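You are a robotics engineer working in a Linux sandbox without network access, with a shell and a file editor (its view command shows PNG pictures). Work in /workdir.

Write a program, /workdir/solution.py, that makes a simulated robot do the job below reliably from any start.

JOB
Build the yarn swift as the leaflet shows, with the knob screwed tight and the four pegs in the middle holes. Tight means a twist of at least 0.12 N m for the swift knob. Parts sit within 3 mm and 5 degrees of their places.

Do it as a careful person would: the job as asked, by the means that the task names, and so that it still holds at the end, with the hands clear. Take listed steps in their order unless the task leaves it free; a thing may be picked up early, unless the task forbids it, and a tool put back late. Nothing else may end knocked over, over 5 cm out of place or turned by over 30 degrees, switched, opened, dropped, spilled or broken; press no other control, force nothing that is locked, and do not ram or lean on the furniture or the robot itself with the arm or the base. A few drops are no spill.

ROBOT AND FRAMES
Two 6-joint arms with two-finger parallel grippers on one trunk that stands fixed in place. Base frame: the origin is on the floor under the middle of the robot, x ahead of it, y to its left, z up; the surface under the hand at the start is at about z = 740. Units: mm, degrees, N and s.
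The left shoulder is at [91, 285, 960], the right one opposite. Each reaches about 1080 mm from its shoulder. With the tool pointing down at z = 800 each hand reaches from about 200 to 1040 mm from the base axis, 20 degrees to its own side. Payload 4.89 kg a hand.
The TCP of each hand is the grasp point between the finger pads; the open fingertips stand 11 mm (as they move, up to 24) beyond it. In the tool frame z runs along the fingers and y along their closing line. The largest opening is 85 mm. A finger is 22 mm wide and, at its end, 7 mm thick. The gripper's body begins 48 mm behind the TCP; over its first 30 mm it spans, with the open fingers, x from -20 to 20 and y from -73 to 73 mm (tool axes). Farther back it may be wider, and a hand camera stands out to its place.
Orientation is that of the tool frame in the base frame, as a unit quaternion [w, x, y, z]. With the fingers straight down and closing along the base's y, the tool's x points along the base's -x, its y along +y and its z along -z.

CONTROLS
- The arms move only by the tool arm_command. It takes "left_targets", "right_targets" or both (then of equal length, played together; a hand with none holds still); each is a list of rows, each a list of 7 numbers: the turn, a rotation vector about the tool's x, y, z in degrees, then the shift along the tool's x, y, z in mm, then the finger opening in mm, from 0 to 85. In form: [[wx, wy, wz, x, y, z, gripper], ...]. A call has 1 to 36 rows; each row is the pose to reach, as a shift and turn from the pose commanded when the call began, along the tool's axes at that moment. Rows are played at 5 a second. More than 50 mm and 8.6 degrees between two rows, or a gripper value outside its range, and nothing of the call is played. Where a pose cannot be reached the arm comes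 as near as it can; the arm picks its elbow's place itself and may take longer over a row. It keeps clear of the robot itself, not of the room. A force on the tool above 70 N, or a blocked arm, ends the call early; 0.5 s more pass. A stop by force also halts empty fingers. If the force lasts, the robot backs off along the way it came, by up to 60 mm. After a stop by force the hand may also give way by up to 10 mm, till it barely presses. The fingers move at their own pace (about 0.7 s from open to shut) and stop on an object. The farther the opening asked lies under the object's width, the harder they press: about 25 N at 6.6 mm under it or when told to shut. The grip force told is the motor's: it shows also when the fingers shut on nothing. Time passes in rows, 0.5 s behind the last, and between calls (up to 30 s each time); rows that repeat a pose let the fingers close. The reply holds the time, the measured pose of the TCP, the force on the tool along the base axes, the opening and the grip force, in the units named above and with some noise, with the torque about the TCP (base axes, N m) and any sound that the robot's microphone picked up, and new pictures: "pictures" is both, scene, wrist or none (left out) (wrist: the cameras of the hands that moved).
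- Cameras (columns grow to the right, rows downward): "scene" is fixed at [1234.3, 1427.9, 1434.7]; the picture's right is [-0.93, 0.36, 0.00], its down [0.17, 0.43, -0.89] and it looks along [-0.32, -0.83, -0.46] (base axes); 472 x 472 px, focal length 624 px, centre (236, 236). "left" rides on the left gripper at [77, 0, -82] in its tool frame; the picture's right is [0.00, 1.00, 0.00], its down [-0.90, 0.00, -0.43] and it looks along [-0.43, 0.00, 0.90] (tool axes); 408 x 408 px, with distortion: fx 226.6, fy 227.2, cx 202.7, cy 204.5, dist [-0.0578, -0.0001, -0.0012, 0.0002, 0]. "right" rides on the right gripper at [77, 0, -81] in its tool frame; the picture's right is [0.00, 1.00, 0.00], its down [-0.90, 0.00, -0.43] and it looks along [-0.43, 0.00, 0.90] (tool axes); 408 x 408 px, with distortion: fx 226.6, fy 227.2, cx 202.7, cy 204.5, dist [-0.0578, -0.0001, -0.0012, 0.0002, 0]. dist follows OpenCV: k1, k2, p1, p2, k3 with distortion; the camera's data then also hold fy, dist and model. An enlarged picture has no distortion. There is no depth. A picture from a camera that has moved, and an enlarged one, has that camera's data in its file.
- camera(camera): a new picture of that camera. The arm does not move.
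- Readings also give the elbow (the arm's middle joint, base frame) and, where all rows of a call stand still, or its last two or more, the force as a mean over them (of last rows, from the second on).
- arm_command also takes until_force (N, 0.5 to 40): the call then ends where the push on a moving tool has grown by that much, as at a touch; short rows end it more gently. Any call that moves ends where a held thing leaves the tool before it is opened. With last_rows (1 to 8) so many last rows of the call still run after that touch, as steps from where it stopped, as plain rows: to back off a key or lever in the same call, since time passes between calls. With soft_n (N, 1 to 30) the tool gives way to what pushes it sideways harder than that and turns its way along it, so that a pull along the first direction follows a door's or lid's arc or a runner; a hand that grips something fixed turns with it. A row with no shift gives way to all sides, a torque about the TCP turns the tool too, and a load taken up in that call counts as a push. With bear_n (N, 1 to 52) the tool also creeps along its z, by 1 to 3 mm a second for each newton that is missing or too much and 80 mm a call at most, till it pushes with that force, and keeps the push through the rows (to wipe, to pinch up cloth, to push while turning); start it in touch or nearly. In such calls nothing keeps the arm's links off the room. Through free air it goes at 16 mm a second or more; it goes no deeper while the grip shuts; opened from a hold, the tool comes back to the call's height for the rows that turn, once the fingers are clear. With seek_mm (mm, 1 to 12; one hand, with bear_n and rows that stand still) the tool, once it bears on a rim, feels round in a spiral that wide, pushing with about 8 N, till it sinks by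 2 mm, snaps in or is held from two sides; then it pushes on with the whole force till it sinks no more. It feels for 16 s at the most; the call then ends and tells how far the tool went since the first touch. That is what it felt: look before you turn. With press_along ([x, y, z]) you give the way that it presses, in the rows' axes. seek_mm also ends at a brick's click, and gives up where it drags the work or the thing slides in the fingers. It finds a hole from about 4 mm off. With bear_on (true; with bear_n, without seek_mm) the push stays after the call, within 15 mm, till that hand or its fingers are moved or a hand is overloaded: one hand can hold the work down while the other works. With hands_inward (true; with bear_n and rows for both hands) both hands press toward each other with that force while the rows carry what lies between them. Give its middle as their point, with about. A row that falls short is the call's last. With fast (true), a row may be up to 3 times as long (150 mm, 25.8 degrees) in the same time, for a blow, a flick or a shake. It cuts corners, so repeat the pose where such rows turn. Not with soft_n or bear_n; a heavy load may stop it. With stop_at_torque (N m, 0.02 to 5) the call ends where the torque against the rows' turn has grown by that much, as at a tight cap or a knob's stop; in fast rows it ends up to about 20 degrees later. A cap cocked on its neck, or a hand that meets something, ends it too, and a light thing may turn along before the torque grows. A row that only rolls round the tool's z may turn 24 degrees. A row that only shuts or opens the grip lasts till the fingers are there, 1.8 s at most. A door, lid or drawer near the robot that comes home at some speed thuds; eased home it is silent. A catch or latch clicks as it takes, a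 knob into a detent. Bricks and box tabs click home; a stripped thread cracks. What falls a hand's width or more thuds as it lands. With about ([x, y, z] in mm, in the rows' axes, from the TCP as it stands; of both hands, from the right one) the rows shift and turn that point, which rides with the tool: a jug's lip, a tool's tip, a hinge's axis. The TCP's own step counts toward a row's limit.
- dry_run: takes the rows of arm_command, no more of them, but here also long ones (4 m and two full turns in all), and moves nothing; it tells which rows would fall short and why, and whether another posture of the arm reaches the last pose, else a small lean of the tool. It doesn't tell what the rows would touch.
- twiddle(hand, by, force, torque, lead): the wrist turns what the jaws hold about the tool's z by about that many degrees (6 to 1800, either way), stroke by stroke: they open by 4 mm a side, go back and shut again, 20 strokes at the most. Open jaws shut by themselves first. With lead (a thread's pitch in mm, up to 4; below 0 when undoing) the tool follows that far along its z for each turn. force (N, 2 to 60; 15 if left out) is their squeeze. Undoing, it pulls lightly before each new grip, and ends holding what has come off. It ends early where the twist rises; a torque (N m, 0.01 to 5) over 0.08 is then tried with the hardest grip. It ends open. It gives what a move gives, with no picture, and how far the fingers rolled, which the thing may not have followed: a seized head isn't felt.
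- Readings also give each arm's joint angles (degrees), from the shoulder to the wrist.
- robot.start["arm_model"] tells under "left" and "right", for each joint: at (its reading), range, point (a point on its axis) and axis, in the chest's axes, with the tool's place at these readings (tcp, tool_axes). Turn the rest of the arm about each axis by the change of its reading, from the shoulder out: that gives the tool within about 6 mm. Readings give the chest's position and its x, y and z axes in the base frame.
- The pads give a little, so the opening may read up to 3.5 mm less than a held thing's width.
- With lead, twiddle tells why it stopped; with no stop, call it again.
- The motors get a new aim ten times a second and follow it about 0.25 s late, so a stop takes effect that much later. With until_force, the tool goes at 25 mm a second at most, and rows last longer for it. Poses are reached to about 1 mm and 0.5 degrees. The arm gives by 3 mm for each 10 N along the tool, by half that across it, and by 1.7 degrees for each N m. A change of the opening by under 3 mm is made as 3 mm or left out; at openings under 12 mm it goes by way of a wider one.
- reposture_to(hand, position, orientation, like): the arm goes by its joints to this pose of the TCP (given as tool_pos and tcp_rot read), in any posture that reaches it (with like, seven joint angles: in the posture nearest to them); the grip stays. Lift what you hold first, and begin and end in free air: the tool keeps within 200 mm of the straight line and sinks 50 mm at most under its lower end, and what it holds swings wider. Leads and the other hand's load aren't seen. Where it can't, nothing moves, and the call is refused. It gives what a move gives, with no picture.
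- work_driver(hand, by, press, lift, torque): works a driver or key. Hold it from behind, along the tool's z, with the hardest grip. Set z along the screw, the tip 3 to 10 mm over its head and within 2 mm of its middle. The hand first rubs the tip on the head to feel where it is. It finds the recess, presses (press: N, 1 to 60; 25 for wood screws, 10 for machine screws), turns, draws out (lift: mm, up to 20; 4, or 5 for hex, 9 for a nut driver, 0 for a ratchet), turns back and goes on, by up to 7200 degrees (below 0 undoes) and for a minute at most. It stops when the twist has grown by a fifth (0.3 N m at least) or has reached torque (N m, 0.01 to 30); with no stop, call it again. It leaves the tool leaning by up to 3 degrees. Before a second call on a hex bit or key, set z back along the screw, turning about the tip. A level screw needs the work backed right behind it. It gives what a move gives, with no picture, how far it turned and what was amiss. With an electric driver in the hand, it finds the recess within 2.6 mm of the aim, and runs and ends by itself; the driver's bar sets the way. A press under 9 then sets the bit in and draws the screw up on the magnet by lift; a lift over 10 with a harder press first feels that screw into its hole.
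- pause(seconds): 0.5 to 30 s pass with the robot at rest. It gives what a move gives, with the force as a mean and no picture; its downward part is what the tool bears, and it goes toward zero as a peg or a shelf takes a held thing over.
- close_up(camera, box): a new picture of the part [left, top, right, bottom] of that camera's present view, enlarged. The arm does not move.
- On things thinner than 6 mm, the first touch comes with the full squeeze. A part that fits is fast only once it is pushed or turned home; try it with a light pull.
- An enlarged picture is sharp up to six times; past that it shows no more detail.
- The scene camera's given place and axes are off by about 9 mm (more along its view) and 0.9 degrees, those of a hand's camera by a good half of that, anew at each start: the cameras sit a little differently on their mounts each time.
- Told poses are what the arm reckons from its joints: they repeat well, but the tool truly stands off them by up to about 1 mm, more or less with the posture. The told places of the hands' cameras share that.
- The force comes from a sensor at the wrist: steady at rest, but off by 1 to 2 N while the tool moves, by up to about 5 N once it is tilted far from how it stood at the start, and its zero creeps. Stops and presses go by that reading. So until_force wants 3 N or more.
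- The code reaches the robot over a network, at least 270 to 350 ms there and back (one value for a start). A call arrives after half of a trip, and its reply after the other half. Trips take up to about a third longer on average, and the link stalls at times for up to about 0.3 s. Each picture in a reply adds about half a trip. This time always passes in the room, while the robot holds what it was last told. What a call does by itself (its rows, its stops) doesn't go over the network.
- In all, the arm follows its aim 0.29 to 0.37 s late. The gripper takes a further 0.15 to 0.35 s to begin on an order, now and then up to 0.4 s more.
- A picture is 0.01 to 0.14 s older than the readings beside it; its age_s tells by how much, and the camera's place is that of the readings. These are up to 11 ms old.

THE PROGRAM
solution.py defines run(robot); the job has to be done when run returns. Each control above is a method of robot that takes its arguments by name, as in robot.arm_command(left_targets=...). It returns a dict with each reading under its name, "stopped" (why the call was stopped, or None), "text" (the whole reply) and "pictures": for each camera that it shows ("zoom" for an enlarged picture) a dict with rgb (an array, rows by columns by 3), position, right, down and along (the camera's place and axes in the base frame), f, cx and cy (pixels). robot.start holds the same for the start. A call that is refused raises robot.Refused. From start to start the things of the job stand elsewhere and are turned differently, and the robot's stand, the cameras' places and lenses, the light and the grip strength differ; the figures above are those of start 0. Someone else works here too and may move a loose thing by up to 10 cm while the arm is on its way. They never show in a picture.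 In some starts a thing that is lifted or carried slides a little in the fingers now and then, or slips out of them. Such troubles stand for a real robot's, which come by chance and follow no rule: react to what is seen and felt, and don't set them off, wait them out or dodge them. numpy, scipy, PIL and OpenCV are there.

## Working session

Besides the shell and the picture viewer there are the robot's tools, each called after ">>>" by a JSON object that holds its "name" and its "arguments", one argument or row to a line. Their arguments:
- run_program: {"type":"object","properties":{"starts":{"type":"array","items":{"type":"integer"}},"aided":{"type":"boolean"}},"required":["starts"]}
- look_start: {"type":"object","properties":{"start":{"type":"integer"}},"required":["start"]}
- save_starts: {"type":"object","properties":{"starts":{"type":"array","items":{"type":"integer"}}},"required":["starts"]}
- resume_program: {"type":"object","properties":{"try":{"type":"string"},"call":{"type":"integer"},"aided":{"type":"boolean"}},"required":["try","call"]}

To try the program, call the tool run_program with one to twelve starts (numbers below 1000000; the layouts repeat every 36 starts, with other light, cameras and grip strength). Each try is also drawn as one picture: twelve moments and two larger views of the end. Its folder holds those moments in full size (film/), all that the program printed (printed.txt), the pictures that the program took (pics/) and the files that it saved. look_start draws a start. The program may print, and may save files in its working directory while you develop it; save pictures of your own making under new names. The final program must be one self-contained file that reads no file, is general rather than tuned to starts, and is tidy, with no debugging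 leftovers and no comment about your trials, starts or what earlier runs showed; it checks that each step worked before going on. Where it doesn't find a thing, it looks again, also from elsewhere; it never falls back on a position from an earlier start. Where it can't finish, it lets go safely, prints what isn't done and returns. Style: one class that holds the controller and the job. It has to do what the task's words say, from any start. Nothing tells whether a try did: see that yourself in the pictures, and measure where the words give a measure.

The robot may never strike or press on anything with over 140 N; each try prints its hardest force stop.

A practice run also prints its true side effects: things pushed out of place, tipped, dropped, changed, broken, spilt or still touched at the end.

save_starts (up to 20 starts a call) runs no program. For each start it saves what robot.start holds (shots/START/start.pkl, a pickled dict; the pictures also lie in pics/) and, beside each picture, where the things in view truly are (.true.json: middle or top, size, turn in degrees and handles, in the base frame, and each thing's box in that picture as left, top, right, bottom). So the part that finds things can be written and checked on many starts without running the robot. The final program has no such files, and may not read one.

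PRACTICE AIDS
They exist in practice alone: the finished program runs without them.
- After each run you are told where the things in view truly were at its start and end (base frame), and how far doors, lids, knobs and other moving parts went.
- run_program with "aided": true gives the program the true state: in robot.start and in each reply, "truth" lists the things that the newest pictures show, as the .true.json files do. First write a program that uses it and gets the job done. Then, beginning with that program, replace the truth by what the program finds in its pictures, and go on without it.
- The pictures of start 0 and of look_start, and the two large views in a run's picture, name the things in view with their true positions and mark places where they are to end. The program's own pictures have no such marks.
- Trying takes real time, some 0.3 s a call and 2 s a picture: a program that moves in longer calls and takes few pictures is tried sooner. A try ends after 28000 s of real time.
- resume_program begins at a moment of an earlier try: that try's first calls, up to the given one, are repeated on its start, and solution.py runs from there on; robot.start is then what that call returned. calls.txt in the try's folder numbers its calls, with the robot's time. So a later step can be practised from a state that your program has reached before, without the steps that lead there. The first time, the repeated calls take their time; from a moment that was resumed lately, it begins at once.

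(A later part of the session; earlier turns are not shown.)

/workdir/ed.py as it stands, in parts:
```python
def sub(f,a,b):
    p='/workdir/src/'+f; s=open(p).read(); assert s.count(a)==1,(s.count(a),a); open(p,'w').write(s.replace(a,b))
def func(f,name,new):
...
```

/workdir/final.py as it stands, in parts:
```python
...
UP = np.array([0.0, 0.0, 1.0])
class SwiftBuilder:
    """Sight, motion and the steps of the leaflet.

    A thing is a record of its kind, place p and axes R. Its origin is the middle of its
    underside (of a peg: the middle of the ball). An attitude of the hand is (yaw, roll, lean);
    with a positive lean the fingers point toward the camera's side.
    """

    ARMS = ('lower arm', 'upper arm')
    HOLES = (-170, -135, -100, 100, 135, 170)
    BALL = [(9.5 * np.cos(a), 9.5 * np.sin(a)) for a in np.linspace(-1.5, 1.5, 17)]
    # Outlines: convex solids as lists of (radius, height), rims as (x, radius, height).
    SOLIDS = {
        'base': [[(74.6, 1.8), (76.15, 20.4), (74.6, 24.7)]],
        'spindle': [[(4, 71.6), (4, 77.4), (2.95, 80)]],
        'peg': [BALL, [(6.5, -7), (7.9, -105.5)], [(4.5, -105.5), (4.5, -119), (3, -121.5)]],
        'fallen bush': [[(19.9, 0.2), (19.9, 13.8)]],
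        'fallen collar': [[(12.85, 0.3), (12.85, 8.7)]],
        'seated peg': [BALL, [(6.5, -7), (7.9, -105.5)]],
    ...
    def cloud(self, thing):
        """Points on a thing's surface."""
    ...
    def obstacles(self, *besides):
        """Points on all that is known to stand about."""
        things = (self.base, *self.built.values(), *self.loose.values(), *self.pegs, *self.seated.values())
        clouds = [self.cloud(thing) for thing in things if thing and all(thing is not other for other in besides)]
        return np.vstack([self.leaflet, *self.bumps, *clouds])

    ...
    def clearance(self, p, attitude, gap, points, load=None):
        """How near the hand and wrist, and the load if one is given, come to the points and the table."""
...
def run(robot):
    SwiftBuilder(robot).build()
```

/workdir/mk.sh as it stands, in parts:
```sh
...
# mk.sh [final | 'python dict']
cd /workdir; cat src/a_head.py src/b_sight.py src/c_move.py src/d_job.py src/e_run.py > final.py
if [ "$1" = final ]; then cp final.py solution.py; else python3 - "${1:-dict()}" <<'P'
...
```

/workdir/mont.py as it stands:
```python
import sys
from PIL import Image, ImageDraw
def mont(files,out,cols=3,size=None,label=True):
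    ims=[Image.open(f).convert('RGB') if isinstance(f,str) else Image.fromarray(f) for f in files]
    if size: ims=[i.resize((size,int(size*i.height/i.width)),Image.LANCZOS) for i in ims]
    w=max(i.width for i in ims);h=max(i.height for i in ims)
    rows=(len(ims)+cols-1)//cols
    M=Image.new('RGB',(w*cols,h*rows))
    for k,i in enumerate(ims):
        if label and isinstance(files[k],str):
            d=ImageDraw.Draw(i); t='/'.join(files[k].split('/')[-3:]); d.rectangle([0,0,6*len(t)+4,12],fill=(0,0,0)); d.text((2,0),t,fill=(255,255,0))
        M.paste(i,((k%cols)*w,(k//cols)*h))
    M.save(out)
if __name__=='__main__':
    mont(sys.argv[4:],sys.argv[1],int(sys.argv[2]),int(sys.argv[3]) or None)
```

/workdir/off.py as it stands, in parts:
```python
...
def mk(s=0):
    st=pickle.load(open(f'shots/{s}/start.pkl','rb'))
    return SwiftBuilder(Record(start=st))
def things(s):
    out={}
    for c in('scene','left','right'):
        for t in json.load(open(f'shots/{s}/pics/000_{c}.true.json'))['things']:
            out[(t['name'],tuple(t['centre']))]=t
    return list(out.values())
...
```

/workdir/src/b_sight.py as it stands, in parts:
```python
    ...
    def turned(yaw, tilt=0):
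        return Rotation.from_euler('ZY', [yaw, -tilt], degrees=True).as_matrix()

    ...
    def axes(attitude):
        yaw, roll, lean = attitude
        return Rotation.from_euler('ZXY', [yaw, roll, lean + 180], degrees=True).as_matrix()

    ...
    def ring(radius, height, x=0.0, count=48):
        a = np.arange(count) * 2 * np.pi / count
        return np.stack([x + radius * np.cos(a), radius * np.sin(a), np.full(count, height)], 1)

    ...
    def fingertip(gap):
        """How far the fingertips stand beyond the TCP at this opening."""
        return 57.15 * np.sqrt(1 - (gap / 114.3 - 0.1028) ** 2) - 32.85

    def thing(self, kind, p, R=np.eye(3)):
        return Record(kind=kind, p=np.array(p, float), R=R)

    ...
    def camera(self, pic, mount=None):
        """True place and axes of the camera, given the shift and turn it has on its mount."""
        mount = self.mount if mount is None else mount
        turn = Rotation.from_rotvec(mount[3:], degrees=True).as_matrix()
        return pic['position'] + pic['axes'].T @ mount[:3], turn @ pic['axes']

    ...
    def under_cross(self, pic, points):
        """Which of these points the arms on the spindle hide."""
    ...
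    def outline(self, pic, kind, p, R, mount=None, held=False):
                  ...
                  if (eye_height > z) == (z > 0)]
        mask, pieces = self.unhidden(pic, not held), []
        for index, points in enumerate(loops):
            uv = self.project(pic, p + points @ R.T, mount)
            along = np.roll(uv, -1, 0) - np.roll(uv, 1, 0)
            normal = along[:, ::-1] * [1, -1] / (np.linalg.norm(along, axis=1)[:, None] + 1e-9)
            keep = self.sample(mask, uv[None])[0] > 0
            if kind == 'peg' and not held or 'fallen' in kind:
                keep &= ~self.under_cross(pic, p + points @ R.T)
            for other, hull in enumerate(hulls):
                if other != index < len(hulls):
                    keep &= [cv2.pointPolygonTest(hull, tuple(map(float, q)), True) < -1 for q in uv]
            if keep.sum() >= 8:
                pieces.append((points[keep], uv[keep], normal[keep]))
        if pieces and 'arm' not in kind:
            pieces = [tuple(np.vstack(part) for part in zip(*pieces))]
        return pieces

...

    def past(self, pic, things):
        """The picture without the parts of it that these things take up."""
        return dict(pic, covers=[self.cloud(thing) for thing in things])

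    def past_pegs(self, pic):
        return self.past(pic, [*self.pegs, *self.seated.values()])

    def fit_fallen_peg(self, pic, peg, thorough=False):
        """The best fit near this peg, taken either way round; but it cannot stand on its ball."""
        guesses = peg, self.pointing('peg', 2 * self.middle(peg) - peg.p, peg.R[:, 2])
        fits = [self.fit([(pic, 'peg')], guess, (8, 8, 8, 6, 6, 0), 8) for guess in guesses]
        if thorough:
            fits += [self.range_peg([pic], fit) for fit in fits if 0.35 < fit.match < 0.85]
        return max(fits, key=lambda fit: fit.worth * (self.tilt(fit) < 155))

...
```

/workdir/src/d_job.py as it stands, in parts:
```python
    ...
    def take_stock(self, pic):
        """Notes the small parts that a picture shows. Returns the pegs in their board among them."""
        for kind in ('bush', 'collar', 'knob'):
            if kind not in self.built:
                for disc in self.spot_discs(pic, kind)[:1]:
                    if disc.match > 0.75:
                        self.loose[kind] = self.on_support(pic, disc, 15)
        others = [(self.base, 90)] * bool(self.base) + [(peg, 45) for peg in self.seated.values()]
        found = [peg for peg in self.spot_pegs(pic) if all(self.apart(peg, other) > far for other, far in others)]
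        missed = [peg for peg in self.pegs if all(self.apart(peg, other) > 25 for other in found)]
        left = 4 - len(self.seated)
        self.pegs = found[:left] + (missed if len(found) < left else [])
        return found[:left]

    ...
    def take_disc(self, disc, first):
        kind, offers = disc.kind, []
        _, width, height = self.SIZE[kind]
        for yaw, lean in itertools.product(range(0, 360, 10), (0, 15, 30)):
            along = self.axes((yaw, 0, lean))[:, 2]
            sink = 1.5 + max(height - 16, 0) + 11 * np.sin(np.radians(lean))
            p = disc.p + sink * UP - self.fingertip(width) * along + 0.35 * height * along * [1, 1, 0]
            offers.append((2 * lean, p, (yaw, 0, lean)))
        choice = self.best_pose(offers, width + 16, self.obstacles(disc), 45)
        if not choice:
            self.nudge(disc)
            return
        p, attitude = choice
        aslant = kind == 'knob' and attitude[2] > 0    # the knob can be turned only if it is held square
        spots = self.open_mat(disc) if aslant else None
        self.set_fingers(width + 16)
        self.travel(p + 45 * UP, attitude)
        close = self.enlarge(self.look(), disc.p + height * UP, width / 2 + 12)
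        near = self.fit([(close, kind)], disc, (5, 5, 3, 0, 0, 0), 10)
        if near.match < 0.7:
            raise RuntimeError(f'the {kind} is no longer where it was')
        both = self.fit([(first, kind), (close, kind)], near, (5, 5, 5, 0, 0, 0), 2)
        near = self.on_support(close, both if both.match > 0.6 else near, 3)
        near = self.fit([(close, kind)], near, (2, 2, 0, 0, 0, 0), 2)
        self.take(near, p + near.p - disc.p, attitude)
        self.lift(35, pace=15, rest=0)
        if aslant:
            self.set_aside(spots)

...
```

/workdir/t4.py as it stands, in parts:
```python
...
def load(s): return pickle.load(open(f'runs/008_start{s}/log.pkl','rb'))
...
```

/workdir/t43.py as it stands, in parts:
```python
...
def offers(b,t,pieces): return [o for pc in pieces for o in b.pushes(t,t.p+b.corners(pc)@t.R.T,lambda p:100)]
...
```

```bash
cd /workdir; sed -n 712,796p src/d_job.py; sed -n 865,891p src/d_job.py; sed -n '/def attempt/,$p' src/d_job.py; cat src/z_dev.py
```

```text
    def start_knob(self):
        """Turns the knob on to its thread, tries it with a light pull, and only then lets go."""
        pan = self.pan(self.base.p)
        self.line_up(lambda: [way for way in self.along_arms() if 58 < (way[1] - pan) % 360 < 160])
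        self.lift(-14, pace=1, until_force=4)
        turns = [[*-8 * k * self.held.R[:, 2], 0, 0, 0] for k in range(1, 27)]
        self.command(turns, bear_n=4, about=[float(x) for x in self.held.p])
        if not self.lift(6, pace=0.7, until_force=3):
            raise RuntimeError('the knob has not caught its thread')
        self.loose['knob'] = self.release()

    def screw_knob(self, again):
        """Step 6: the knob is started on the thread and turned till it is tight."""
        off = np.inf
        if again and not self.held:
            self.find_swift()
            self.go_over_spindle(155)
            off = self.height_on_spindle('knob')
        if off > 9:
            if not self.held:
                self.fetch_disc('knob')
            self.start_knob()
            self.go_over_spindle(155)
            off = self.height_on_spindle('knob')
            if off > 9:
                raise RuntimeError('the knob is not on its thread')
        knob = self.thing('knob', self.base.p + (self.SEAT['knob'] + max(off, 0)) * UP)
        self.set_fingers(48)
        self.take(knob, knob.p + (7.5 + self.fingertip(32)) * UP, self.attitude() * [1, 0, 0])
        self.held, stopped = None, None
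        for _ in range(5):
            self.reading = self.robot.twiddle(hand='left', by=1800, lead=self.PITCH, torque=self.TIGHT)
            self.opening, stopped = self.gap(), self.reading['stopped']
            if stopped:
                break
        self.lift(45, pace=20)
        self.find_swift()
        self.go_over_spindle(155)
        if 'torque asked' not in (stopped or '') or self.height_on_spindle('knob') > 4.5:
            raise RuntimeError('the knob is not screwed tight')
        self.note_built('knob')

    # ------------------------------------------------------------------ step 7: the pegs

    def peg_lean(self, hole):
        """The least lean, camera underneath, with which the hand can stand a peg in this hole."""
        ball, points = hole + self.SHOULDER * UP, self.obstacles()
        for lean in (0, -8, -16, -24, -30, -36):
            offers = [(0, ball - 6 * self.axes((yaw, 0, lean))[:, 2], (yaw, 0, lean)) for yaw in range(0, 360, 15)]
            choice = self.best_pose(offers, 33, points, 75)
            if choice and self.clearance(*choice, 33, points) > 8:
                return lean
        raise RuntimeError('a peg hole is out of reach')

    def fetch_peg(self, lean):
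        """Takes a peg by its ball and draws it out of the board."""
        last = self.thing('peg', np.mean([peg.p for peg in self.pegs], 0)) if self.pegs else None
        for pic in self.overviews(last, 360):
            pegs = sorted(self.take_stock(pic), key=lambda peg: self.apart(peg, self.base))
            if pegs:
                break
        else:
            self.pegs, self.loose['peg'] = [], self.thing('peg', self.base.p)
            raise RuntimeError('no peg is left in the board')
        for peg in pegs:
            offers = [(0, peg.p - 6 * self.axes((yaw, 0, lean))[:, 2], (yaw, 0, lean)) for yaw in range(0, 360, 10)]
            choice = self.best_pose(offers, 38, self.obstacles(peg), 60)
            if choice:
                break
        else:
            raise RuntimeError('the hand cannot get at a peg')
        p, attitude = choice
        self.set_fingers(38)
        self.travel(p + 45 * UP, attitude)
        close = self.enlarge(self.look(), peg.p - 35 * UP, 50)
        near = self.fit([(close, 'seated peg')], peg, (5, 5, 0.3, 1, 1, 0), 10)
        if near.match < 0.6:    # it may stand on its tip, beside its hole
            near = self.fit([(close, 'seated peg')], peg, (8, 8, 12, 2, 2, 0), 15)
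        if near.match < 0.6:
            raise RuntimeError('the peg is no longer where it was')
        self.take(near, p + near.p - peg.p, attitude)
        self.pegs = [other for other in self.pegs if other is not peg]
        if self.lift(24, pace=4, until_force=10):
            raise RuntimeError('the peg does not come out of its board')

    def open_mat(self, thing):
        """Middles of bare patches of the mat that are well in reach, the nearest to a thing first."""
        found = []
        for turn in (130, 230):
            ground = self.ground(self.look_down(self.base.p + 180 * self.heading(self.pan(self.base.p) + turn)))
            spots = ground.grid[::8, ::8].reshape(-1, 3)
            far = np.linalg.norm((spots - self.shoulder)[:, :2], axis=1)
            room = self.depth_in(ground, ground.bare)(spots)
            found += list(spots[(room > (70 if thing.kind == 'peg' else 50)) & (far > 480) & (far < 900)])
        return sorted(found, key=lambda spot: np.linalg.norm(spot - thing.p))[:100]

    def set_aside(self, spots, handy=lambda place: True):
        """Sets the load down at a handy one of these spots: a peg lying, other parts as upright as the hand can."""
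        kind, upright = self.held.kind, self.carrying(UP, 0)[1][2]
        leans = [(upright + tilt + 180) % 360 - 180 for tilt in (0, 90, -90, 180) if tilt % 180 or kind != 'peg']
        lean = min(leans, key=lambda lean: max(-45 - lean, lean - 55, 0))
        body = self.held.p + self.corners(self.box(kind)) @ self.held.R.T
        for spot, yaw in itertools.product(spots, range(0, 360, 30)):
            attitude = np.array([yaw, 0, np.clip(lean, -42, 52)])
            R = self.axes(attitude)
            p = spot - np.r_[(R @ body.mean(0))[:2], (body @ R[2]).min()]
            if self.awkwardness(p, attitude, self.gap() + 14, self.obstacles(), 45) < 5:
                if handy(self.thing(kind, p + R @ self.held.p, R @ self.held.R)):
                    self.put_down(p, attitude)
                    return
        raise RuntimeError(f'there is no room to set the {kind} down')

    def attempt(self, name, step):
        """Runs a step, and again after trouble. True once it has worked."""
        self.bumps = []
        for count in range(self.TRIES):
            try:
                if count:
                    self.draw_back()
                if count % 3 == 2:
                    self.put_back()
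                step(count > 0)
                print(f'done: {name}')
                return True
            except (RuntimeError, ValueError, LookupError, self.robot.Refused) as trouble:
                print(f'{name}: {trouble}')
        return False

    def draw_back(self):
        """Rises clear of whatever the hand was at."""
        if not self.held and self.gap() < 10:
            self.set_fingers(30)
        height = self.table + (130 if not self.held or self.held.kind != 'peg' else 215) - self.pose()[0][2]
        if height > 0:
            self.lift(height, pace=4, until_force=10)

    def build(self):
        steps = [('finding the parts', lambda again: self.get_bearings()),
                 ('bush on the spindle', partial(self.fit_disc, 'bush')),
                 ('lower arm on the spindle', partial(self.fit_arm, 'lower arm')),
                 ('upper arm crosswise', partial(self.fit_arm, 'upper arm')),
                 ('collar on the spindle', partial(self.fit_disc, 'collar')),
                 ('knob screwed tight', self.screw_knob)]
        steps += [(f'peg {count} in a middle hole', partial(self.fit_peg, count)) for count in range(1, 5)]
        while steps and self.attempt(*steps[0]):
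            steps.pop(0)
        self.attempt('hands clear', self.withdraw)
        print('not done: ' + '; '.join(name for name, _ in steps) if steps else 'The swift is built.')

    def withdraw(self, again):
        """Puts back what the hand still holds, or failing that sets it down, and takes the hand away."""
        self.draw_back()
        if self.held and again:
            self.lift(self.table - self.pose()[0][2], pace=4, until_force=4)
            self.release()
        self.put_back()
        self.look_down(self.sweep()[0])

import pickle, traceback, sys, copy, os, json, time
CFG=__CFG__
STATE=('opening','mount','table','base','held','taken_at','loose','pegs','built','seated','leaflet')
class Dev(SwiftBuilder):
    def __init__(self, robot):
        me=self; me.ncall=0
        class Spy:
            Refused=robot.Refused; start=robot.start
            def __getattr__(s,n):
                f=getattr(robot,n)
                def g(**k):
                    r=f(**k); me.ncall+=1
                    if n=='arm_command' and 'right_targets' in k: me.reading=r; me.say('right',r['right_tool_pos'],r['right_joint angles'],r['right_finger_gap'],r['right_force'],r['stopped'] or '')
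                    if n in('twiddle','pause'):
                        me.reading=r; me.say(n,r['left_tool_pos'],r['left_finger_gap'],r['stopped'],[l[:200] for l in r['text'].split('\n') if l and not l.startswith(('left','right','time','chest','stopped'))])
                    return r
                return g
        if CFG.get('resume'):
            robot.start.setdefault('arm_model',{'left':{'point':[[0,0,0]]}})
        super().__init__(Spy()); self.pics=[]; self.fits=[]; self.snaps=[]; self.out=open('dev.txt','w')
        self.rng=np.random.default_rng(int(robot.start['pictures']['left']['rgb'].sum())+CFG.get('seed',0) if not CFG.get('resume') else CFG.get('seed',0))
        self.faults=dict(CFG.get('faults',{})); self.skip=0
        if CFG.get('resume'):
            self.shoulder=CFG['shoulder']; self.__dict__.update(CFG['state']); self.skip=CFG['step']
    def say(self,*a):
        print('%6.1f'%self.reading['time'],*a,file=self.out); self.out.flush()
    def prepared(self,pic):
        p=super().prepared(pic); p['id']=len(self.pics); f=sys._getframe(2); names=[]
        while f and len(names)<3: names.append(f.f_code.co_name); f=f.f_back
        p['who']='<'.join(names); p['t']=self.reading['time']; self.pics.append({k:v for k,v in p.items() if k!='smooth'}); return p
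    def fit(self,views,thing,spread,slack,**kw):
        r=super().fit(views,thing,spread,slack,**kw); f=sys._getframe(1); who=f.f_code.co_name
        if who in('<listcomp>','<genexpr>'): who=f.f_back.f_code.co_name
        self.fits.append(dict(who=who,views=[(p['id'],k) for p,k in views],thing=self.thing(thing.kind,thing.p,thing.R),spread=spread,slack=slack,kw=kw,res=self.thing(r.kind,r.p,r.R),match=r.match,mount=self.mount.copy(),table=self.table))
        if not who.startswith(('spot_','trial','range_peg','fit_fallen_')): self.say('fit#%d'%(len(self.fits)-1),who,[(p['id'],k) for p,k in views][:2],'m%.2f n%d'%(r.match,r.pieces),r.p.round(1),'d',(thing.R.T@(r.p-thing.p)).round(1),Rotation.from_matrix(thing.R.T@r.R).as_rotvec(degrees=True).round(1))
        return r
    def check_peg(self,pic):
        a=self.in_hand(); n=len(self.fits); ok=super().check_peg(pic); b=self.in_hand()
        self.say('check_peg',pic['id'],ok,len(self.fits)-n,'m%.2f'%max(f['match'] for f in self.fits[n:]),(b.p-a.p).round(1),Rotation.from_matrix(a.R.T@b.R).as_rotvec(degrees=True).round(1)); return ok
    def site_cost(self,c):
        r=super().site_cost(c)
        if c is self.base.p: self.say('site_cost',round(r,1),c.round())
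        return r
    def take(self,thing,p,a,**k):
        super().take(thing,p,a,**k); self.fuse=None
        if self.faults.get(thing.kind,0)>0 and self.rng.random()<CFG.get('p',1):
            self.faults[thing.kind]-=1; self.fuse=int(self.rng.integers(*CFG.get('rows',(2,34))))
    def command(self,rows,**o):
        if self.held and getattr(self,'fuse',None) is not None and not o:
            if self.fuse<len(rows):
                t=[[*map(float,r),0.] for r in rows[:self.fuse+1]]; w=self.gap()+5
                t+=[t[-1][:6]+[w]]*4
                self.reading=self.robot.arm_command(left_targets=t); self.say('FAULT drop',self.held.kind,self.in_hand().p.round()); self.fuse=None
                rows=np.zeros((3,6))
            else: self.fuse-=len(rows)
        try: return super().command(rows,**o)
        finally:
            r=self.reading; f=sys._getframe(1); names=[]
            while f and len(names)<4:
                if f.f_code.co_name not in('move','lift','<lambda>','st','attempt'): names.append(f.f_code.co_name)
                f=f.f_back
            extra=[l[:110] for l in r['text'].split('\n') if l and not l.startswith(('left_','right_','time','chest','left joints allow','right joints allow')) and 'as was asked' not in l]
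            self.say('cmd','<'.join(names[:3]),r['left_tool_pos'],self.attitude().round(0),'g',r['left_finger_gap'],'F',r['left_force'],{k:v for k,v in o.items() if k not in('press_along','about')} or '','TOUCH' if r['stopped'] else '',('load %s'%self.in_hand().p.round(1)) if self.held else '',extra or '')
    def attempt(self,name,step):
        self.nstep=getattr(self,'nstep',-1)+1
        if self.nstep<self.skip or (self.nstep>CFG.get('last',99) and name!='hands clear'): return True
        self.say('=====',name); first=[CFG.get('resume') and self.nstep==self.skip and CFG['again']]
        def st(again):
            again=again or first[0]
            self.snaps.append(dict(step=self.nstep,again=again,t=self.reading['time'],call=self.ncall,state=copy.deepcopy({k:getattr(self,k) for k in STATE})))
            try: step(again)
            except Exception as e: self.say('!!!!!',repr(e)); raise
        return super().attempt(name,st)
def run(robot):
    if CFG.get('resume'): CFG.update(pickle.loads(bytes.fromhex(CFG['resume'])))
    b=Dev(robot); import builtins; real=builtins.print
    globals()['print']=lambda *a,**k: None if (not k and str(a[0]).startswith('done')) else real(*a,**k)
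    try: b.build()
    except Exception: real(traceback.format_exc()[-400:])
    finally:
        for p in b.pics:
            p['rgb']=cv2.imencode('.png',np.ascontiguousarray(p['rgb']))[1]
        pickle.dump(dict(pics=b.pics,fits=b.fits,mount=b.mount,table=b.table,snaps=b.snaps,shoulder=b.shoulder),open('dev.pkl','wb'))
```

```bash
cd /workdir; export OMP_NUM_THREADS=1 OPENBLAS_NUM_THREADS=1; cat > t60.py <<'E'
import glob,re,pickle,numpy as np,json,os
from types import SimpleNamespace as Record
# where did moved discs end up, in the peg board's frame?
def truth(s):
    out={}
    for c in('scene','left','right'):
        for t in json.load(open(f'shots/{s%36}/pics/000_{c}.true.json'))['things']: out[(t['name'],tuple(t['centre']))]=t
    return list(out.values())
print([t for t in truth(0) if 'board' in t['name']])
for f in sorted(glob.glob('runs/*/dev.txt')):
    L=open(f).read().split('\n'); run=f.split('/')[1]; s=int(run.split('start')[1])
    if s%36>19: continue
    for i,l in enumerate(L):
        m=re.search(r'the (bush|collar|knob) is no longer',l)
        if not m: continue
        k=m.group(1)
        if any('FAULT drop '+k in x or k+' has left' in x for x in L[:i]): continue
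        nx=[x for x in L[i:i+80] if 'find_disc' in x and 'fit#' in x and re.search(r'm(0\.[89]|1\.0)',x)]
        pv=[x for x in L[max(0,i-40):i] if 'find_disc' in x and 'fit#' in x]
        if not nx or not pv: continue
        g=lambda x: np.array(re.search(r'n\d+ \[([^\]]*)\]',x).group(1).split(),float)
        try: T=truth(s)
        except Exception as e: continue
        b=[t for t in T if 'peg board' in t['name']]
        if not b: continue
        b=b[0]; a=np.radians(b.get('yaw',b.get('turn',b.get('turned',0)))); R=np.array([[np.cos(a),-np.sin(a)],[np.sin(a),np.cos(a)]])
        q=lambda p: ((p[:2]-b['centre'][:2])@R).round()
        pegs=np.array([t['centre'][:2] for t in T if t['name']=='swift peg'])
        print(run,k,q(g(pv[-1])),'->',q(g(nx[0])),'z',g(nx[0])[2],'peg dist',np.linalg.norm(pegs-g(nx[0])[:2],axis=1).min().round() if len(pegs) else None)
E
python3 t60.py 2>&1 | tail -40
```

```text
[{'name': 'swift peg board', 'centre': [550.0, 92.0, 750.0], 'size': [190.0, 180.0, 20.0], 'yaw': -131.0, 'tilt': 0, 'foot_top_z': [740.0, 760.0], 'box': [193, 39, 366, 218]}]
021_start3 collar [  4. -54.] -> [-35.  -0.] z 759.9 peg dist 38.0
040_start53 bush [-61. -57.] -> [-52. -19.] z 759.7 peg dist 38.0
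040_start72 collar [  3. -55.] -> [-10.  -3.] z 760.5 peg dist 37.0
041_start10 collar [  5. -54.] -> [-5.  2.] z 759.3 peg dist 31.0
048_start110 bush [-62. -55.] -> [-49. -16.] z 759.9 peg dist 36.0
048_start112 bush [-62. -56.] -> [-57. -26.] z 760.8 peg dist 42.0
048_start113 collar [  5. -55.] -> [-56. -47.] z 759.0 peg dist 64.0
```

```bash
cd /workdir; export OMP_NUM_THREADS=1 OPENBLAS_NUM_THREADS=1; cat > t61.py <<'E'
from off import *
import time
def hidden(b,eye,points):
    rays=points-eye; rays/=np.linalg.norm(rays,axis=1)[:,None]
    c=np.vstack([p.p-np.outer(np.arange(0,106,8),UP) for p in b.pegs])-eye
    return (np.linalg.norm(np.cross(rays[:,None],c[None]),axis=2)<11).any(1).mean()
class Stop(Exception): pass
for s in eval(sys.argv[1]):
    T=things(s); B=[t for t in T if 'peg board' in t['name']][0]; R=SwiftBuilder.turned(B['yaw']); c=np.array(B['centre'])
    home={k:[t for t in T if k in t['name']][0] for k in('bush','collar','knob')}
    rows={}
    for kind in('bush','collar','knob'):
        b=mk(s); b.pegs=[b.thing('peg',np.r_[t['centre'][:2],865.5]) for t in T if t['name']=='swift peg']
        order=['bush','collar','knob']
        for k in order[order.index(kind)+1:]: b.loose[k]=b.thing(k,np.r_[home[k]['centre'][:2],760.])
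        w=b.SIZE[kind][1]; h=np.r_[home[kind]['centre'][:2],760.]
        def travel(p,a): b.got=(p,a); raise Stop
        def nudge(d): b.got=None; raise Stop
        b.travel=travel; b.nudge=nudge; b.set_fingers=lambda o:None; b.open_mat=lambda d:None
        for y in range(-72,73,16):
            line=''
            for x in range(-80,81,16):
                p=c+R@[x,y,10]
                if np.linalg.norm(p-h)>105 or min(np.linalg.norm((q.p-p)[:2]) for q in b.pegs)<w/2+8+8 or any(np.linalg.norm(q.p-p)<w/2+24 for q in b.loose.values()): line+='  . '; continue
                d=b.thing(kind,p)
                try: b.take_disc(d,None)
                except Stop: pass
                if b.got is None: line+=' XXX'; continue
                P,a=b.got; eye=P+b.axes(a)@b.EYE; room=b.clearance(P-45*UP,a,w+16,b.obstacles(d))
                line+=' %s%s%d'%('-ab'[int(round(a[2]/15))],'!' if room<3 else ',' if room<7 else ' ',min(9,round(10*hidden(b,eye,p+b.ring(w/2,b.SIZE[kind][2])))))
            rows.setdefault(y,[]).append(line)
    print('layout',s,[ (R.T@(q.p-c))[:2].round().tolist() for q in b.pegs])
    for y in rows: print('%4d'%y,' |'.join(rows[y]))
E
time python3 t61.py "[19,0]"
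```

```text
layout 19 [[-68.0, 15.0], [-23.0, 60.0], [24.0, 15.0], [69.0, 60.0]]
 -72  - 0 - 0 - 0  .   .   .   .   .   .   .   .  | - 0 - 0 - 0 - 0 - 0 - 0 - 0  .   .   .   .  |  .   .   .  - 0 - 0 - 0 - 0 - 0 - 0 - 0 - 0
 -56  - 0 - 0 - 0  .   .   .   .   .   .   .   .  | - 0 - 0 - 0 - 0 - 0 - 0 - 0  .   .   .   .  |  .   .   .  - 0 - 0 - 0 - 0 - 0 - 0 - 0 - 0
 -40  a 0 a 0 a 0  .   .   .   .   .   .   .   .  | a 0 a 0 a 0 - 0 - 0 -,0 a 0  .   .   .   .  |  .   .   .  - 0 - 0 - 0 - 0 - 0 - 0 - 0 - 0
 -24  a,0 a,0 a 0 a 0  .   .   .   .   .   .   .  | a,0 a,0 a 0 a 0 a 0 a,0 a,3 a,0  .   .   .  |  .   .   .  - 0 -,0 -,0 a 3 a 3 -,0 - 0 - 0
  -8   .   .   .  b 0 a,0  .   .   .   .   .   .  |  .   .  b,0 a,0 a,0 b 0  .   .  a,9 a,0 a 0 |  .   .   .   .  a,0 a,0  .   .  a 6 -,0 - 0
   8   .   .   .  XXX XXX  .   .   .   .   .   .  |  .   .   .  XXX b!0  .   .   .   .  a,0 a 0 |  .   .   .   .  -!0  .   .   .   .  a 0 -,0
  24   .   .   .  XXX XXX  .   .   .   .   .   .  |  .   .   .  XXX XXX  .   .   .   .  b,0  .  |  .   .   .   .   .   .   .   .   .  -!1 a 2
  40   .   .   .   .   .   .   .   .   .   .   .  |  .   .   .   .   .  XXX  .   .  XXX  .   .  |  .   .   .   .   .   .   .   .   .   .   . 
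  56   .   .   .   .   .   .   .   .   .   .   .  |  .   .   .   .   .   .   .   .   .   .   .  |  .   .   .   .   .   .   .   .   .   .   . 
  72   .   .   .   .   .   .   .   .   .   .   .  |  .   .   .   .   .   .   .   .   .   .   .  |  .   .   .   .   .   .   .   .   .   .   . 
layout 0 [[-69.0, 14.0], [-23.0, 60.0], [23.0, 15.0], [69.0, 60.0]]
 -72  - 0 - 0 - 0  .   .   .   .   .   .   .   .  | - 0 - 0 - 0 - 0 - 0 - 0 - 0 - 0  .   .   .  |  .   .   .  - 0 - 0 - 0 - 0 - 0 - 0 - 0 - 0
 -56  - 0 - 0 - 0  .   .   .   .   .   .   .   .  | - 0 - 0 - 0 - 0 - 0 - 0 - 0  .   .   .   .  |  .   .   .  - 0 - 0 - 0 - 0 - 0 - 0 - 0 - 0
 -40  a 0 a 0 a,0  .   .   .   .   .   .   .   .  | a 0 a 0 -,0 - 0 - 0 -,0 a 0  .   .   .   .  |  .   .   .  - 0 - 0 - 0 - 0 - 0 - 0 - 0 - 0
 -24  a,0 a,0 a 0 a 0  .   .   .   .   .   .   .  | a,0 a,0 a 0 a 0 a 0 a,0 a,0 a,0  .   .   .  |  .   .   .  - 0 - 0 -,0 a 3 a 2 -,0 - 0 - 0
  -8   .   .   .  a,0 a,0  .   .   .   .   .   .  |  .   .  b 0 a,0 a,0 b 0  .   .  a,9 a,0 -,0 |  .   .   .   .  a,0 a,0  .   .  a 6 -,0 -,0
   8   .   .   .  XXX -!0  .   .   .   .   .   .  |  .   .   .  XXX -!0  .   .   .   .  a 0 a 0 |  .   .   .   .  -!0  .   .   .   .  a 0 -,0
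  24   .   .   .  XXX XXX  .   .   .   .   .   .  |  .   .   .  XXX XXX  .   .   .   .  b,0  .  |  .   .   .   .   .   .   .   .   .  -!1 a 2
  40   .   .   .   .   .   .   .   .   .   .   .  |  .   .   .   .   .  XXX  .   .   .   .   .  |  .   .   .   .   .   .   .   .   .   .   . 
  56   .   .   .   .   .   .   .   .   .   .   .  |  .   .   .   .   .   .   .   .   .   .   .  |  .   .   .   .   .   .   .   .   .   .   . 
  72   .   .   .   .   .   .   .   .   .   .   .  |  .   .   .   .   .   .   .   .   .   .   .  |  .   .   .   .   .   .   .   .   .   .   . 
real	0m6.753s
user	0m6.620s
sys	0m0.052s
```

```bash
cd /workdir; sed -n 892,1004p src/d_job.py; sed -n 161,203p src/c_move.py
```

```text
    def pushes(self, thing, body, on_table):
        """Offers for pushing this piece of a thing toward more room: (cost, start, attitude, end)."""
        others, own = self.obstacles(thing), self.cloud(thing)
        centre = np.r_[body.mean(0)[:2], body[:, 2].min()]
        beside = others[(others[:, 2] > centre[2] + 3) & (others[:, 2] < centre[2] + 130), :2]
        for push in map(self.heading, range(0, 360, 20)):
            start, end = centre - (((centre - body) @ push).max() + 14) * push, centre + 25 * push
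            rooms = [np.linalg.norm(beside - (centre + k * push)[:2], axis=1).min(initial=70) for k in (0, 20, 50)]
            if rooms[1] < rooms[0] - 2 or on_table(centre + 50 * push) <= min(on_table(centre), 60):
                continue
            for attitude in itertools.product(range(0, 360, 30), [0], (0, 20, 40, -20)):
                R = self.axes(attitude)
                tips = (3 + 11 * abs(R[2, 0])) * UP - self.fingertip(0) * R[:, 2]
                way = [start + 25 * UP, start + 12 * UP, *np.linspace(start, end, 4)]
                if self.clearance(start + tips, attitude, 0, own) > 0:
                    if all(self.clearance(q + tips, attitude, 0, others) > 2 for q in way):
                        cost = 200 + abs(attitude[2]) / 5 + rooms[0] - 2 * rooms[2] - 15 * abs(R[:, 1] @ push)
                        yield cost, start + tips, attitude, end + tips

    def turn_cross(self, thing):
        """Pushes the swift's arms round till a thing lies midway between them. False if that is no help."""
        hub = self.built.get('lower arm')
        if not hub or self.apart(thing, hub) > 250:
            return False
        period = 90 if 'upper arm' in self.built else 180
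        turn = self.bearing(hub.R.T @ (self.middle(thing) - hub.p)) % period - period / 2
        offers, around = [], self.beside_the_cross()

        def swung(p, attitude, angle):
            return hub.p + self.turned(angle) @ (p - hub.p), np.add(attitude, (angle, 0, 0))

        for spoke, far, yaw in itertools.product(range(0, 360, period), (170, 120, 85), range(0, 360, 30)):
            p = hub.p + hub.R @ self.turned(spoke) @ [far, -np.copysign(32, turn), 6 + self.fingertip(0)]
            cost = sum(self.awkwardness(*swung(p, (yaw, 0, 0), k * turn), 0, around, 45) for k in (0.5, 1))
            offers.append((cost - far / 20, p, (yaw, 0, 0)))
        choice = abs(turn) > 12 and self.best_pose(offers, 0, self.obstacles(), 45)
        if not choice:
            return False
        self.reach_in(*choice)
        for angle in np.linspace(0, turn + np.copysign(3, turn), int(abs(turn) / 12) + 2)[1:]:
            if self.move(*swung(*choice, angle), pace=3, until_force=6):
                break
        self.lift(45, pace=6, until_force=10)
        self.note_swift(hub.p, angle)
        self.find_swift()
        return True

    def drag(self, disc, on_table):
        """Pinches a bush, collar or knob, however it lies, and draws it toward more room. False if it cannot."""
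        others, gap, offers = self.obstacles(disc), self.SIZE[disc.kind][1] + 14, []
        p = self.middle(disc) + (self.fingertip(gap) - min(self.SIZE[disc.kind][2] / 2, 7) + 2) * UP
        for yaw, way in itertools.product(range(0, 360, 10), range(0, 360, 30)):
            end = p + 45 * self.heading(way)
            rooms = [self.clearance(q, (yaw, 0, 0), gap, others) for q in np.linspace(p, end, 4)[1:]]
            if min(rooms) > 3 and on_table(end) > 50:
                offers.append((-np.linalg.norm((others - end)[:, :2], axis=1).min(), p, (yaw, 0, 0), end))
        choice = self.best_pose(offers, gap, others, 45)
        if not choice:
            return False
        self.reach_in(p, choice[1], gap)
        self.set_fingers(0)
        self.move(self.pose()[0] + choice[2] - p + 2 * UP, pace=4, until_force=8)
        self.set_fingers(gap)
        self.lift(45, pace=6, until_force=10)
        return True

    def reach_in(self, p, attitude, gap=0):
        """Brings the fingertips down to a pose, or till they touch."""
        self.set_fingers(gap)
        self.travel(p + 45 * UP, attitude)
        if self.move(p, attitude, pace=5, until_force=4):
            self.lift(2)

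    def nudge(self, thing):
        """Makes room round a part that the fingers cannot get at: turns the swift, or shifts the part."""
        if self.turn_cross(thing):
            return
        ground = self.ground(self.look_down(thing.p))
        on_table = self.depth_in(ground, ground.bare | ground.covered)
        x, y, z = self.box(thing.kind)
        pieces = [(x, y, z)]
        if thing.kind == 'peg':
            pieces = [(x, y, (top - 16, top)) for top in (8, -50, -105)]
        elif 'arm' in thing.kind:
            pieces = [((end - 20, end + 20), y, z) for end in (-170, 170)]
        elif self.drag(thing, on_table):
            return
        offers = [offer for piece in pieces
                  for offer in self.pushes(thing, thing.p + self.corners(piece) @ thing.R.T, on_table)]
        choice = self.best_pose(offers, 0, self.obstacles(thing), 45)
        if not choice:
            raise RuntimeError(f'the hand cannot get at the {thing.kind}')
        p, attitude, end = choice
        self.reach_in(p, attitude)
        self.move(self.pose()[0] + end - p, pace=3, until_force=6)
        self.lift(45, pace=6, until_force=10)

    def right_disc(self, disc):
        """Turns a fallen bush, collar or knob upright, or by a quarter turn at least if it lies on its head."""
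        station = self.SIZE[disc.kind][2] / 2 + 6 * (disc.kind == 'knob' and self.tilt(disc) < 135)
        manners = [(100 * ((angle + 40 + 5 * side) // 90) + abs(angle - self.tilt(disc)) / 5 + 3 * (side < 0),
                    station, side, angle) for side in (1, -1) for angle in range(0, 181, 10)]
        flipped = self.pointing(disc.kind, 2 * self.middle(disc) - disc.p, disc.R[:, 2])
        for limit, lying in itertools.product((100, np.inf), [disc] if disc.kind == 'knob' else [disc, flipped]):
            hold = self.best_side_hold(lying, [way for way in manners if way[0] < limit], self.obstacles(disc))
            if hold:
                spots = self.open_mat(disc)
                self.take_from_side(lying, hold)
                self.set_aside(spots, lambda place: self.tilt(place) < 20 or self.best_side_hold(
                    place, [(0, station, 1, self.tilt(place) - 50)], self.obstacles()))
                return
        self.nudge(disc)

    def nearer(self, p, pull):
        """The point drawn toward the shoulder, if it lies far out, where the arm cannot rise high."""
        inward = (self.shoulder - p) * [1, 1, 0]
        far = np.linalg.norm(inward)
        return p + inward / far * np.clip(far - 600, 0, pull)

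    def route(self, p, attitude):
        """Poses on the shortest way up, across and down that stays in reach and clear of everything.

        A load rather goes higher than nearer to the robot, where the table ends.
        """
        p0, a0, points = self.pose()[0], self.attitude(), self.obstacles()
        heights, best = range(0, 241, 30), (-np.inf, None)
        ways = itertools.product(heights, heights, (0, 50, 100, 200))
        for rise, fall, pull in sorted(ways, key=lambda way: np.dot(way, (1, 1, 4 if self.held else 1))):
            start, end = p0 + rise * UP, p + fall * UP
            stops = [(start, a0), (self.nearer(start, pull), a0), (self.nearer(end, pull), attitude), (end, attitude)]
            room = 15
            for q, a in self.poses_along(stops):
                room = min(room, self.clearance(q, a, self.gap(), points, self.held))
                room -= 100 * (self.reach(q, a) < min(self.reach(p0, a0), 0) - 3)
                if room <= best[0]:
                    break
            else:
                best = room, stops
                if room >= 15:
                    break
        return best[1] + [(p, attitude)]

    @staticmethod
    def poses_along(stops):
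        for (p0, a0), (p1, a1) in zip(stops, stops[1:]):
            count = int(max(np.linalg.norm(p1 - p0) / 15, abs(a1 - a0).sum() / 5)) + 1
            for k in np.linspace(0, 1, count):
                yield p0 + k * (p1 - p0), a0 + k * (a1 - a0)

    def travel(self, p, attitude):
        last = self.pose()[0], self.attitude()
        for q, a in self.route(p, attitude):
            if np.linalg.norm(q - last[0]) > 1 or abs(a - last[1]).max() > 0.5:
                self.move(q, a, pace=35 if self.held else 45, rest=2 * np.array_equal(q, p))
            last = q, a
```

```bash
cd /workdir; export OMP_NUM_THREADS=1 OPENBLAS_NUM_THREADS=1; cat > p8.py <<'E'
from ed import *
func('b_sight.py','past','''
    def past(self, pic, things):
        """The picture without the parts of it that these things take up."""
        return dict(pic, covers=[self.cloud(thing) for thing in things])
''')
sub('b_sight.py','''    def fit_fallen_peg(self''','''    def behind_pegs(self, eye, points):
        """Which of these points the standing pegs hide from an eye."""
        rays = (points - eye) / np.linalg.norm(points - eye, axis=1)[:, None]
        shafts = [peg.p - depth * UP - eye for peg in self.pegs for depth in np.arange(0, self.SHOULDER, 6)]
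        return (np.linalg.norm(np.cross(rays[:, None], np.reshape(shafts, (1, -1, 3))), axis=2) < 12).any(1)

    def fit_fallen_peg(self''')
sub('b_sight.py','''                keep &= ~self.under_cross(pic, p + points @ R.T)
''','''                keep &= ~self.under_cross(pic, p + points @ R.T)
            if kind in self.DISCS and not held:
                keep &= ~self.behind_pegs(self.camera(pic)[0], p + points @ R.T)
''')
sub('a_head.py',"""    ARMS = ('lower arm', 'upper arm')
""","""    ARMS = ('lower arm', 'upper arm')
    DISCS = ('bush', 'collar', 'knob')
""")
sub('d_job.py',"for kind in ('bush', 'collar', 'knob'):","for kind in self.DISCS:")
sub('d_job.py','''            along = self.axes((yaw, 0, lean))[:, 2]
            sink = 1.5 + max(height - 16, 0) + 11 * np.sin(np.radians(lean))
            p = disc.p + sink * UP - self.fingertip(width) * along + 0.35 * height * along * [1, 1, 0]
            offers.append((2 * lean, p, (yaw, 0, lean)))
''','''            R = self.axes((yaw, 0, lean))
            sink = 1.5 + max(height - 16, 0) + 11 * np.sin(np.radians(lean))
            p = disc.p + sink * UP - self.fingertip(width) * R[:, 2] + 0.35 * height * R[:, 2] * [1, 1, 0]
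            hidden = self.behind_pegs(p + 45 * UP + R @ self.EYE, disc.p + self.ring(width / 2, height)).mean()
            if hidden < 0.55:
                offers.append((2 * lean + 30 * hidden, p, (yaw, 0, lean)))
''')
E
python3 p8.py; ./mk.sh final; grep -n "'bush', 'collar', 'knob'" final.py; python3 t61.py "[19,5]"
```

```text
2138 final.py
24:    DISCS = ('bush', 'collar', 'knob')
layout 19 [[-68.0, 15.0], [-23.0, 60.0], [24.0, 15.0], [69.0, 60.0]]
 -72  - 0 - 0 - 0  .   .   .   .   .   .   .   .  | - 0 - 0 - 0 - 0 - 0 - 0 - 0  .   .   .   .  |  .   .   .  - 0 - 0 - 0 - 0 - 0 - 0 - 0 - 0
 -56  - 0 - 0 - 0  .   .   .   .   .   .   .   .  | - 0 - 0 - 0 - 0 - 0 - 0 - 0  .   .   .   .  |  .   .   .  - 0 - 0 - 0 - 0 - 0 - 0 - 0 - 0
 -40  a 0 a 0 a 0  .   .   .   .   .   .   .   .  | a 0 a 0 a 0 - 0 - 0 -,0 a 0  .   .   .   .  |  .   .   .  - 0 - 0 - 0 - 0 - 0 - 0 - 0 - 0
 -24  a,0 a,0 a 0 a 0  .   .   .   .   .   .   .  | a,0 a,0 a 0 a 0 a 0 a,0 a,0 a,0  .   .   .  |  .   .   .  - 0 -,0 -,0 a 1 a 0 -,0 - 0 - 0
  -8   .   .   .  b 0 a,0  .   .   .   .   .   .  |  .   .  b,0 a,0 a,0 b 0  .   .  b 0 a,0 a 0 |  .   .   .   .  a,0 a,0  .   .  b 0 -,0 - 0
   8   .   .   .  XXX XXX  .   .   .   .   .   .  |  .   .   .  XXX b!0  .   .   .   .  a,0 a 0 |  .   .   .   .  -!0  .   .   .   .  a 0 -,0
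  24   .   .   .  XXX XXX  .   .   .   .   .   .  |  .   .   .  XXX XXX  .   .   .   .  b,0  .  |  .   .   .   .   .   .   .   .   .  -!1 a 0
  40   .   .   .   .   .   .   .   .   .   .   .  |  .   .   .   .   .  XXX  .   .  XXX  .   .  |  .   .   .   .   .   .   .   .   .   .   . 
  56   .   .   .   .   .   .   .   .   .   .   .  |  .   .   .   .   .   .   .   .   .   .   .  |  .   .   .   .   .   .   .   .   .   .   . 
  72   .   .   .   .   .   .   .   .   .   .   .  |  .   .   .   .   .   .   .   .   .   .   .  |  .   .   .   .   .   .   .   .   .   .   . 
layout 5 [[-69.0, 15.0], [-23.0, 60.0], [23.0, 16.0], [69.0, 60.0]]
 -72  - 0 - 0 - 0  .   .   .   .   .   .   .   .  | - 0 - 0 - 0 - 0 - 0 - 0 - 0  .   .   .   .  |  .   .   .  - 0 - 0 - 0 - 0 - 0 - 0 - 0 - 0
 -56  - 0 - 0 - 0  .   .   .   .   .   .   .   .  | - 0 - 0 - 0 - 0 - 0 - 0 - 0  .   .   .   .  |  .   .   .  - 0 - 0 - 0 - 0 - 0 - 0 - 0 - 0
 -40  a 0 a 0 a 0  .   .   .   .   .   .   .   .  | a 0 a 0 a 0 - 0 - 0 -,0 a 0  .   .   .   .  |  .   .   .  - 0 - 0 - 0 - 0 - 0 - 0 - 0 - 0
 -24  a,0 a,0 a,0 a 0  .   .   .   .   .   .   .  | a 0 a,0 a 0 a 0 a 0 a 0 a,0 a,0  .   .   .  |  .   .   .  - 0 - 0 -,0 a 0 a 0 -,0 - 0 - 0
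  -8   .   .   .  a,0 a,0  .   .   .   .   .   .  |  .   .  b 0 a,0 a 0 b 0  .   .  a,0 a 0 a 0 |  .   .   .   .  a,0 a,0  .   .  a,0 -,0 - 0
   8   .   .   .  XXX XXX  .   .   .   .   .   .  |  .   .   .  b!0 b!0  .   .   .   .  a,0 a 0 |  .   .   .   .  -!0  .   .   .   .  a 0 -,0
  24   .   .   .  XXX XXX  .   .   .   .   .   .  |  .   .   .  XXX XXX  .   .   .   .  a!0  .  |  .   .   .   .   .   .   .   .   .  -!1 a 0
  40   .   .   .   .   .   .   .   .   .   .   .  |  .   .   .   .   .  XXX  .   .  XXX  .   .  |  .   .   .   .   .   .   .   .   .   .   . 
  56   .   .   .   .   .   .   .   .   .   .   .  |  .   .   .   .   .   .   .   .   .   .   .  |  .   .   .   .   .   .   .   .   .   .   . 
  72   .   .   .   .   .   .   .   .   .   .   .  |  .   .   .   .   .   .   .   .   .   .   .  |  .   .   .   .   .   .   .   .   .   .   . 
```

```bash
cd /workdir; export OMP_NUM_THREADS=1 OPENBLAS_NUM_THREADS=1; sed -n 43,99p src/c_move.py; sed -n 253,300p src/c_move.py; cat > t62.py <<'E'
from off import *
import time
class Stop(Exception): pass
for s in eval(sys.argv[1]):
    T=things(s); B=[t for t in T if 'peg board' in t['name']][0]; R=SwiftBuilder.turned(B['yaw']); c=np.array(B['centre'])
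    home={k:[t for t in T if k in t['name']][0] for k in('bush','collar','knob')}
    for kind,x,y in (('bush',-30,8),('bush',-23,15),('bush',-20,22),('collar',-32,8),('collar',-30,25),('collar',-15,26),('collar',0,40),('collar',46,38),('knob',-14,8),('knob',64,24)):
        b=mk(s); b.pegs=[b.thing('peg',np.r_[t['centre'][:2],865.5]) for t in T if t['name']=='swift peg']
        order=['bush','collar','knob']
        for k in order[order.index(kind)+1:]: b.loose[k]=b.thing(k,np.r_[home[k]['centre'][:2],760.])
        d=b.thing(kind,c+R@[x,y,10]); got=[]
        def reach_in(p,a,gap=0):
            b.got=(sys._getframe(1).f_code.co_name,p,a,gap); got.append(b.got); b.pose=lambda:(p,b.axes(a))
        def move(p,*a,**k): got.append(p); raise Stop
        b.reach_in=reach_in; b.move=move; b.set_fingers=lambda o:None; b.look_down=lambda *a:None; b.lift=lambda *a,**k:None
        b.ground=lambda p:Record(bare=0,covered=0); b.depth_in=lambda g,m:(lambda p:100); t=time.time()
        try: b.nudge(d)
        except Stop:
            n,p,a,gap=got[0]; print(s,kind,x,y,n,'att',np.round(a),'from',(R.T@(p-c)).round(),'by',(R.T@(got[1]-p)).round(),'room %.1f'%b.clearance(p,a,gap,b.obstacles(d)),'%.1fs'%(time.time()-t))
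        except RuntimeError as e: print(s,kind,x,y,e)
E
python3 t62.py "[19]"
```

```text
    def command(self, rows, **options):
        """Plays rows of (turn, shift). True if the touch asked for ended them."""
        targets = [[*map(float, row), self.opening] for row in rows]
        self.reading = self.robot.arm_command(left_targets=targets, **options)
        stopped = self.reading['stopped']
        touched = bool(stopped) and 'as was asked' in stopped
        if self.held and stopped and not touched:
            self.reading = self.robot.pause(seconds=1.5)
        if self.held and not self.grips(self.held.kind):
            lost, self.held = self.in_hand(), None
            self.reading = self.robot.pause(seconds=1.5)
            self.loose[lost.kind] = self.thing(lost.kind, np.r_[lost.p[:2], self.table],
                                               self.turned(self.bearing(lost.R[:, 0])))
            raise RuntimeError(f'the {lost.kind} has left the fingers')
        if stopped and not touched and 'seek_mm' not in options:
            raise RuntimeError(f'the arm was stopped: {stopped}')
        return touched

    def grips(self, kind):
        width = self.SIZE[kind][1]
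        least = (0.8 if width > 20 else 0.55) * width
        return self.reading['left_grasp_force'] > 5 and least < self.gap() < width + 4

    def move(self, p=None, attitude=None, pace=40, rest=2, **options):
        """A straight move; pace is the longest row. True if the touch asked for ended it."""
        (p0, R0), a0 = self.pose(), self.attitude()
        shift = np.zeros(3) if p is None else p - p0
        turn = np.zeros(3) if attitude is None else attitude - a0
        count = int(max(np.linalg.norm(shift) / pace, abs(turn).sum() / 8)) + 1
        parts = (np.arange(count) + 0.5) / count if count > 2 else np.arange(1, count) / count
        way = [(p0 + k * shift, self.axes(a0 + k * turn)) for k in [*parts, 1]]
        while way:
            piece, way = way[:21], way[21:]
            rows = [[*Rotation.from_matrix(R0.T @ R).as_rotvec(degrees=True), *R0.T @ (q - p0)] for q, R in piece]
            if self.command(rows + rows[-1:] * (0 if way else rest), **options):
                return True
            p0, R0 = piece[-1]
            if np.linalg.norm(self.pose()[0] - p0) > 15:
                raise RuntimeError('the hand does not get where it should')
        return False

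    def lift(self, height, **options):
        return self.move(self.pose()[0] + height * UP, **options)

    def settle(self, p, attitude):
        """Goes to a pose in free air and takes out what the arm misses it by."""
        self.move(p, attitude, pace=25)
        if np.linalg.norm(self.pose()[0] - p) > 0.4:
            self.move(p, attitude)
        if np.linalg.norm(self.pose()[0] - p) > 3:
            raise RuntimeError('the hand does not get where it should')

    def set_fingers(self, opening):
        if opening == 0 or abs(opening - self.gap()) > 2:
            self.opening = float(opening)
            self.command(np.zeros((3, 6)))

    def release(self, back=45):
        """Opens a little and draws the fingers off the thing, which is returned as it was left."""
        thing, self.held = self.in_hand(), None
        self.set_fingers(self.SIZE[thing.kind][1] + 14)
        p, R = self.pose()
        self.move(p + back * np.cross(R[:, 1], np.cross(UP, R[:, 1])), pace=20)
        return thing

    def put_down(self, p, attitude):
        """Sets the load down where the hand, in this pose, has it on its support."""
        attitude = self.posture(p, attitude, -10)
        if attitude is None:
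            raise RuntimeError(f'the place for the {self.held.kind} is out of reach')
        self.travel(p + 30 * UP, attitude)
        self.settle(p + 22 * UP, attitude)
        self.lift(-50, pace=3, until_force=4)
        thing = self.release()
        self.loose[thing.kind] = thing

    def put_back(self):
        if self.held:
            self.put_down(*self.taken_at)

    def draw_out(self):
        """Lifts the load, after sliding it out from under whatever is over it."""
        p, attitude, points = self.pose()[0] + 2 * UP, self.attitude(), self.obstacles()

        def room(way):
            stops = [(p + way / 8, attitude), (p + way, attitude), (p + way + 70 * UP, attitude)]
            return min(min(self.clearance(q, a, self.gap(), points, self.held), self.reach(q, a) + 8, 6)
                       for q, a in self.poses_along(stops))

        ways = [np.zeros(3)] + [far * self.heading(way) for far in (25, 50, 90, 140) for way in range(0, 360, 30)]
        way = max(ways, key=lambda way: room(way) - np.linalg.norm(way) / 100)
        if way.any():
            self.lift(2, rest=0)
            self.move(p + way, pace=6, until_force=8)
        self.lift(40, pace=6, until_force=10)
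19 bush -30 8 nudge att [120.   0.  40.] from [-63. -29.  38.] by [50. 37.  0.] room 11.9 0.5s
19 bush -23 15 the hand cannot get at the bush
19 bush -20 22 the hand cannot get at the bush
19 collar -32 8 the hand cannot get at the collar
19 collar -30 25 the hand cannot get at the collar
19 collar -15 26 the hand cannot get at the collar
19 collar 0 40 the hand cannot get at the collar
19 collar 46 38 the hand cannot get at the collar
19 knob -14 8 the hand cannot get at the knob
19 knob 64 24 the hand cannot get at the knob
```

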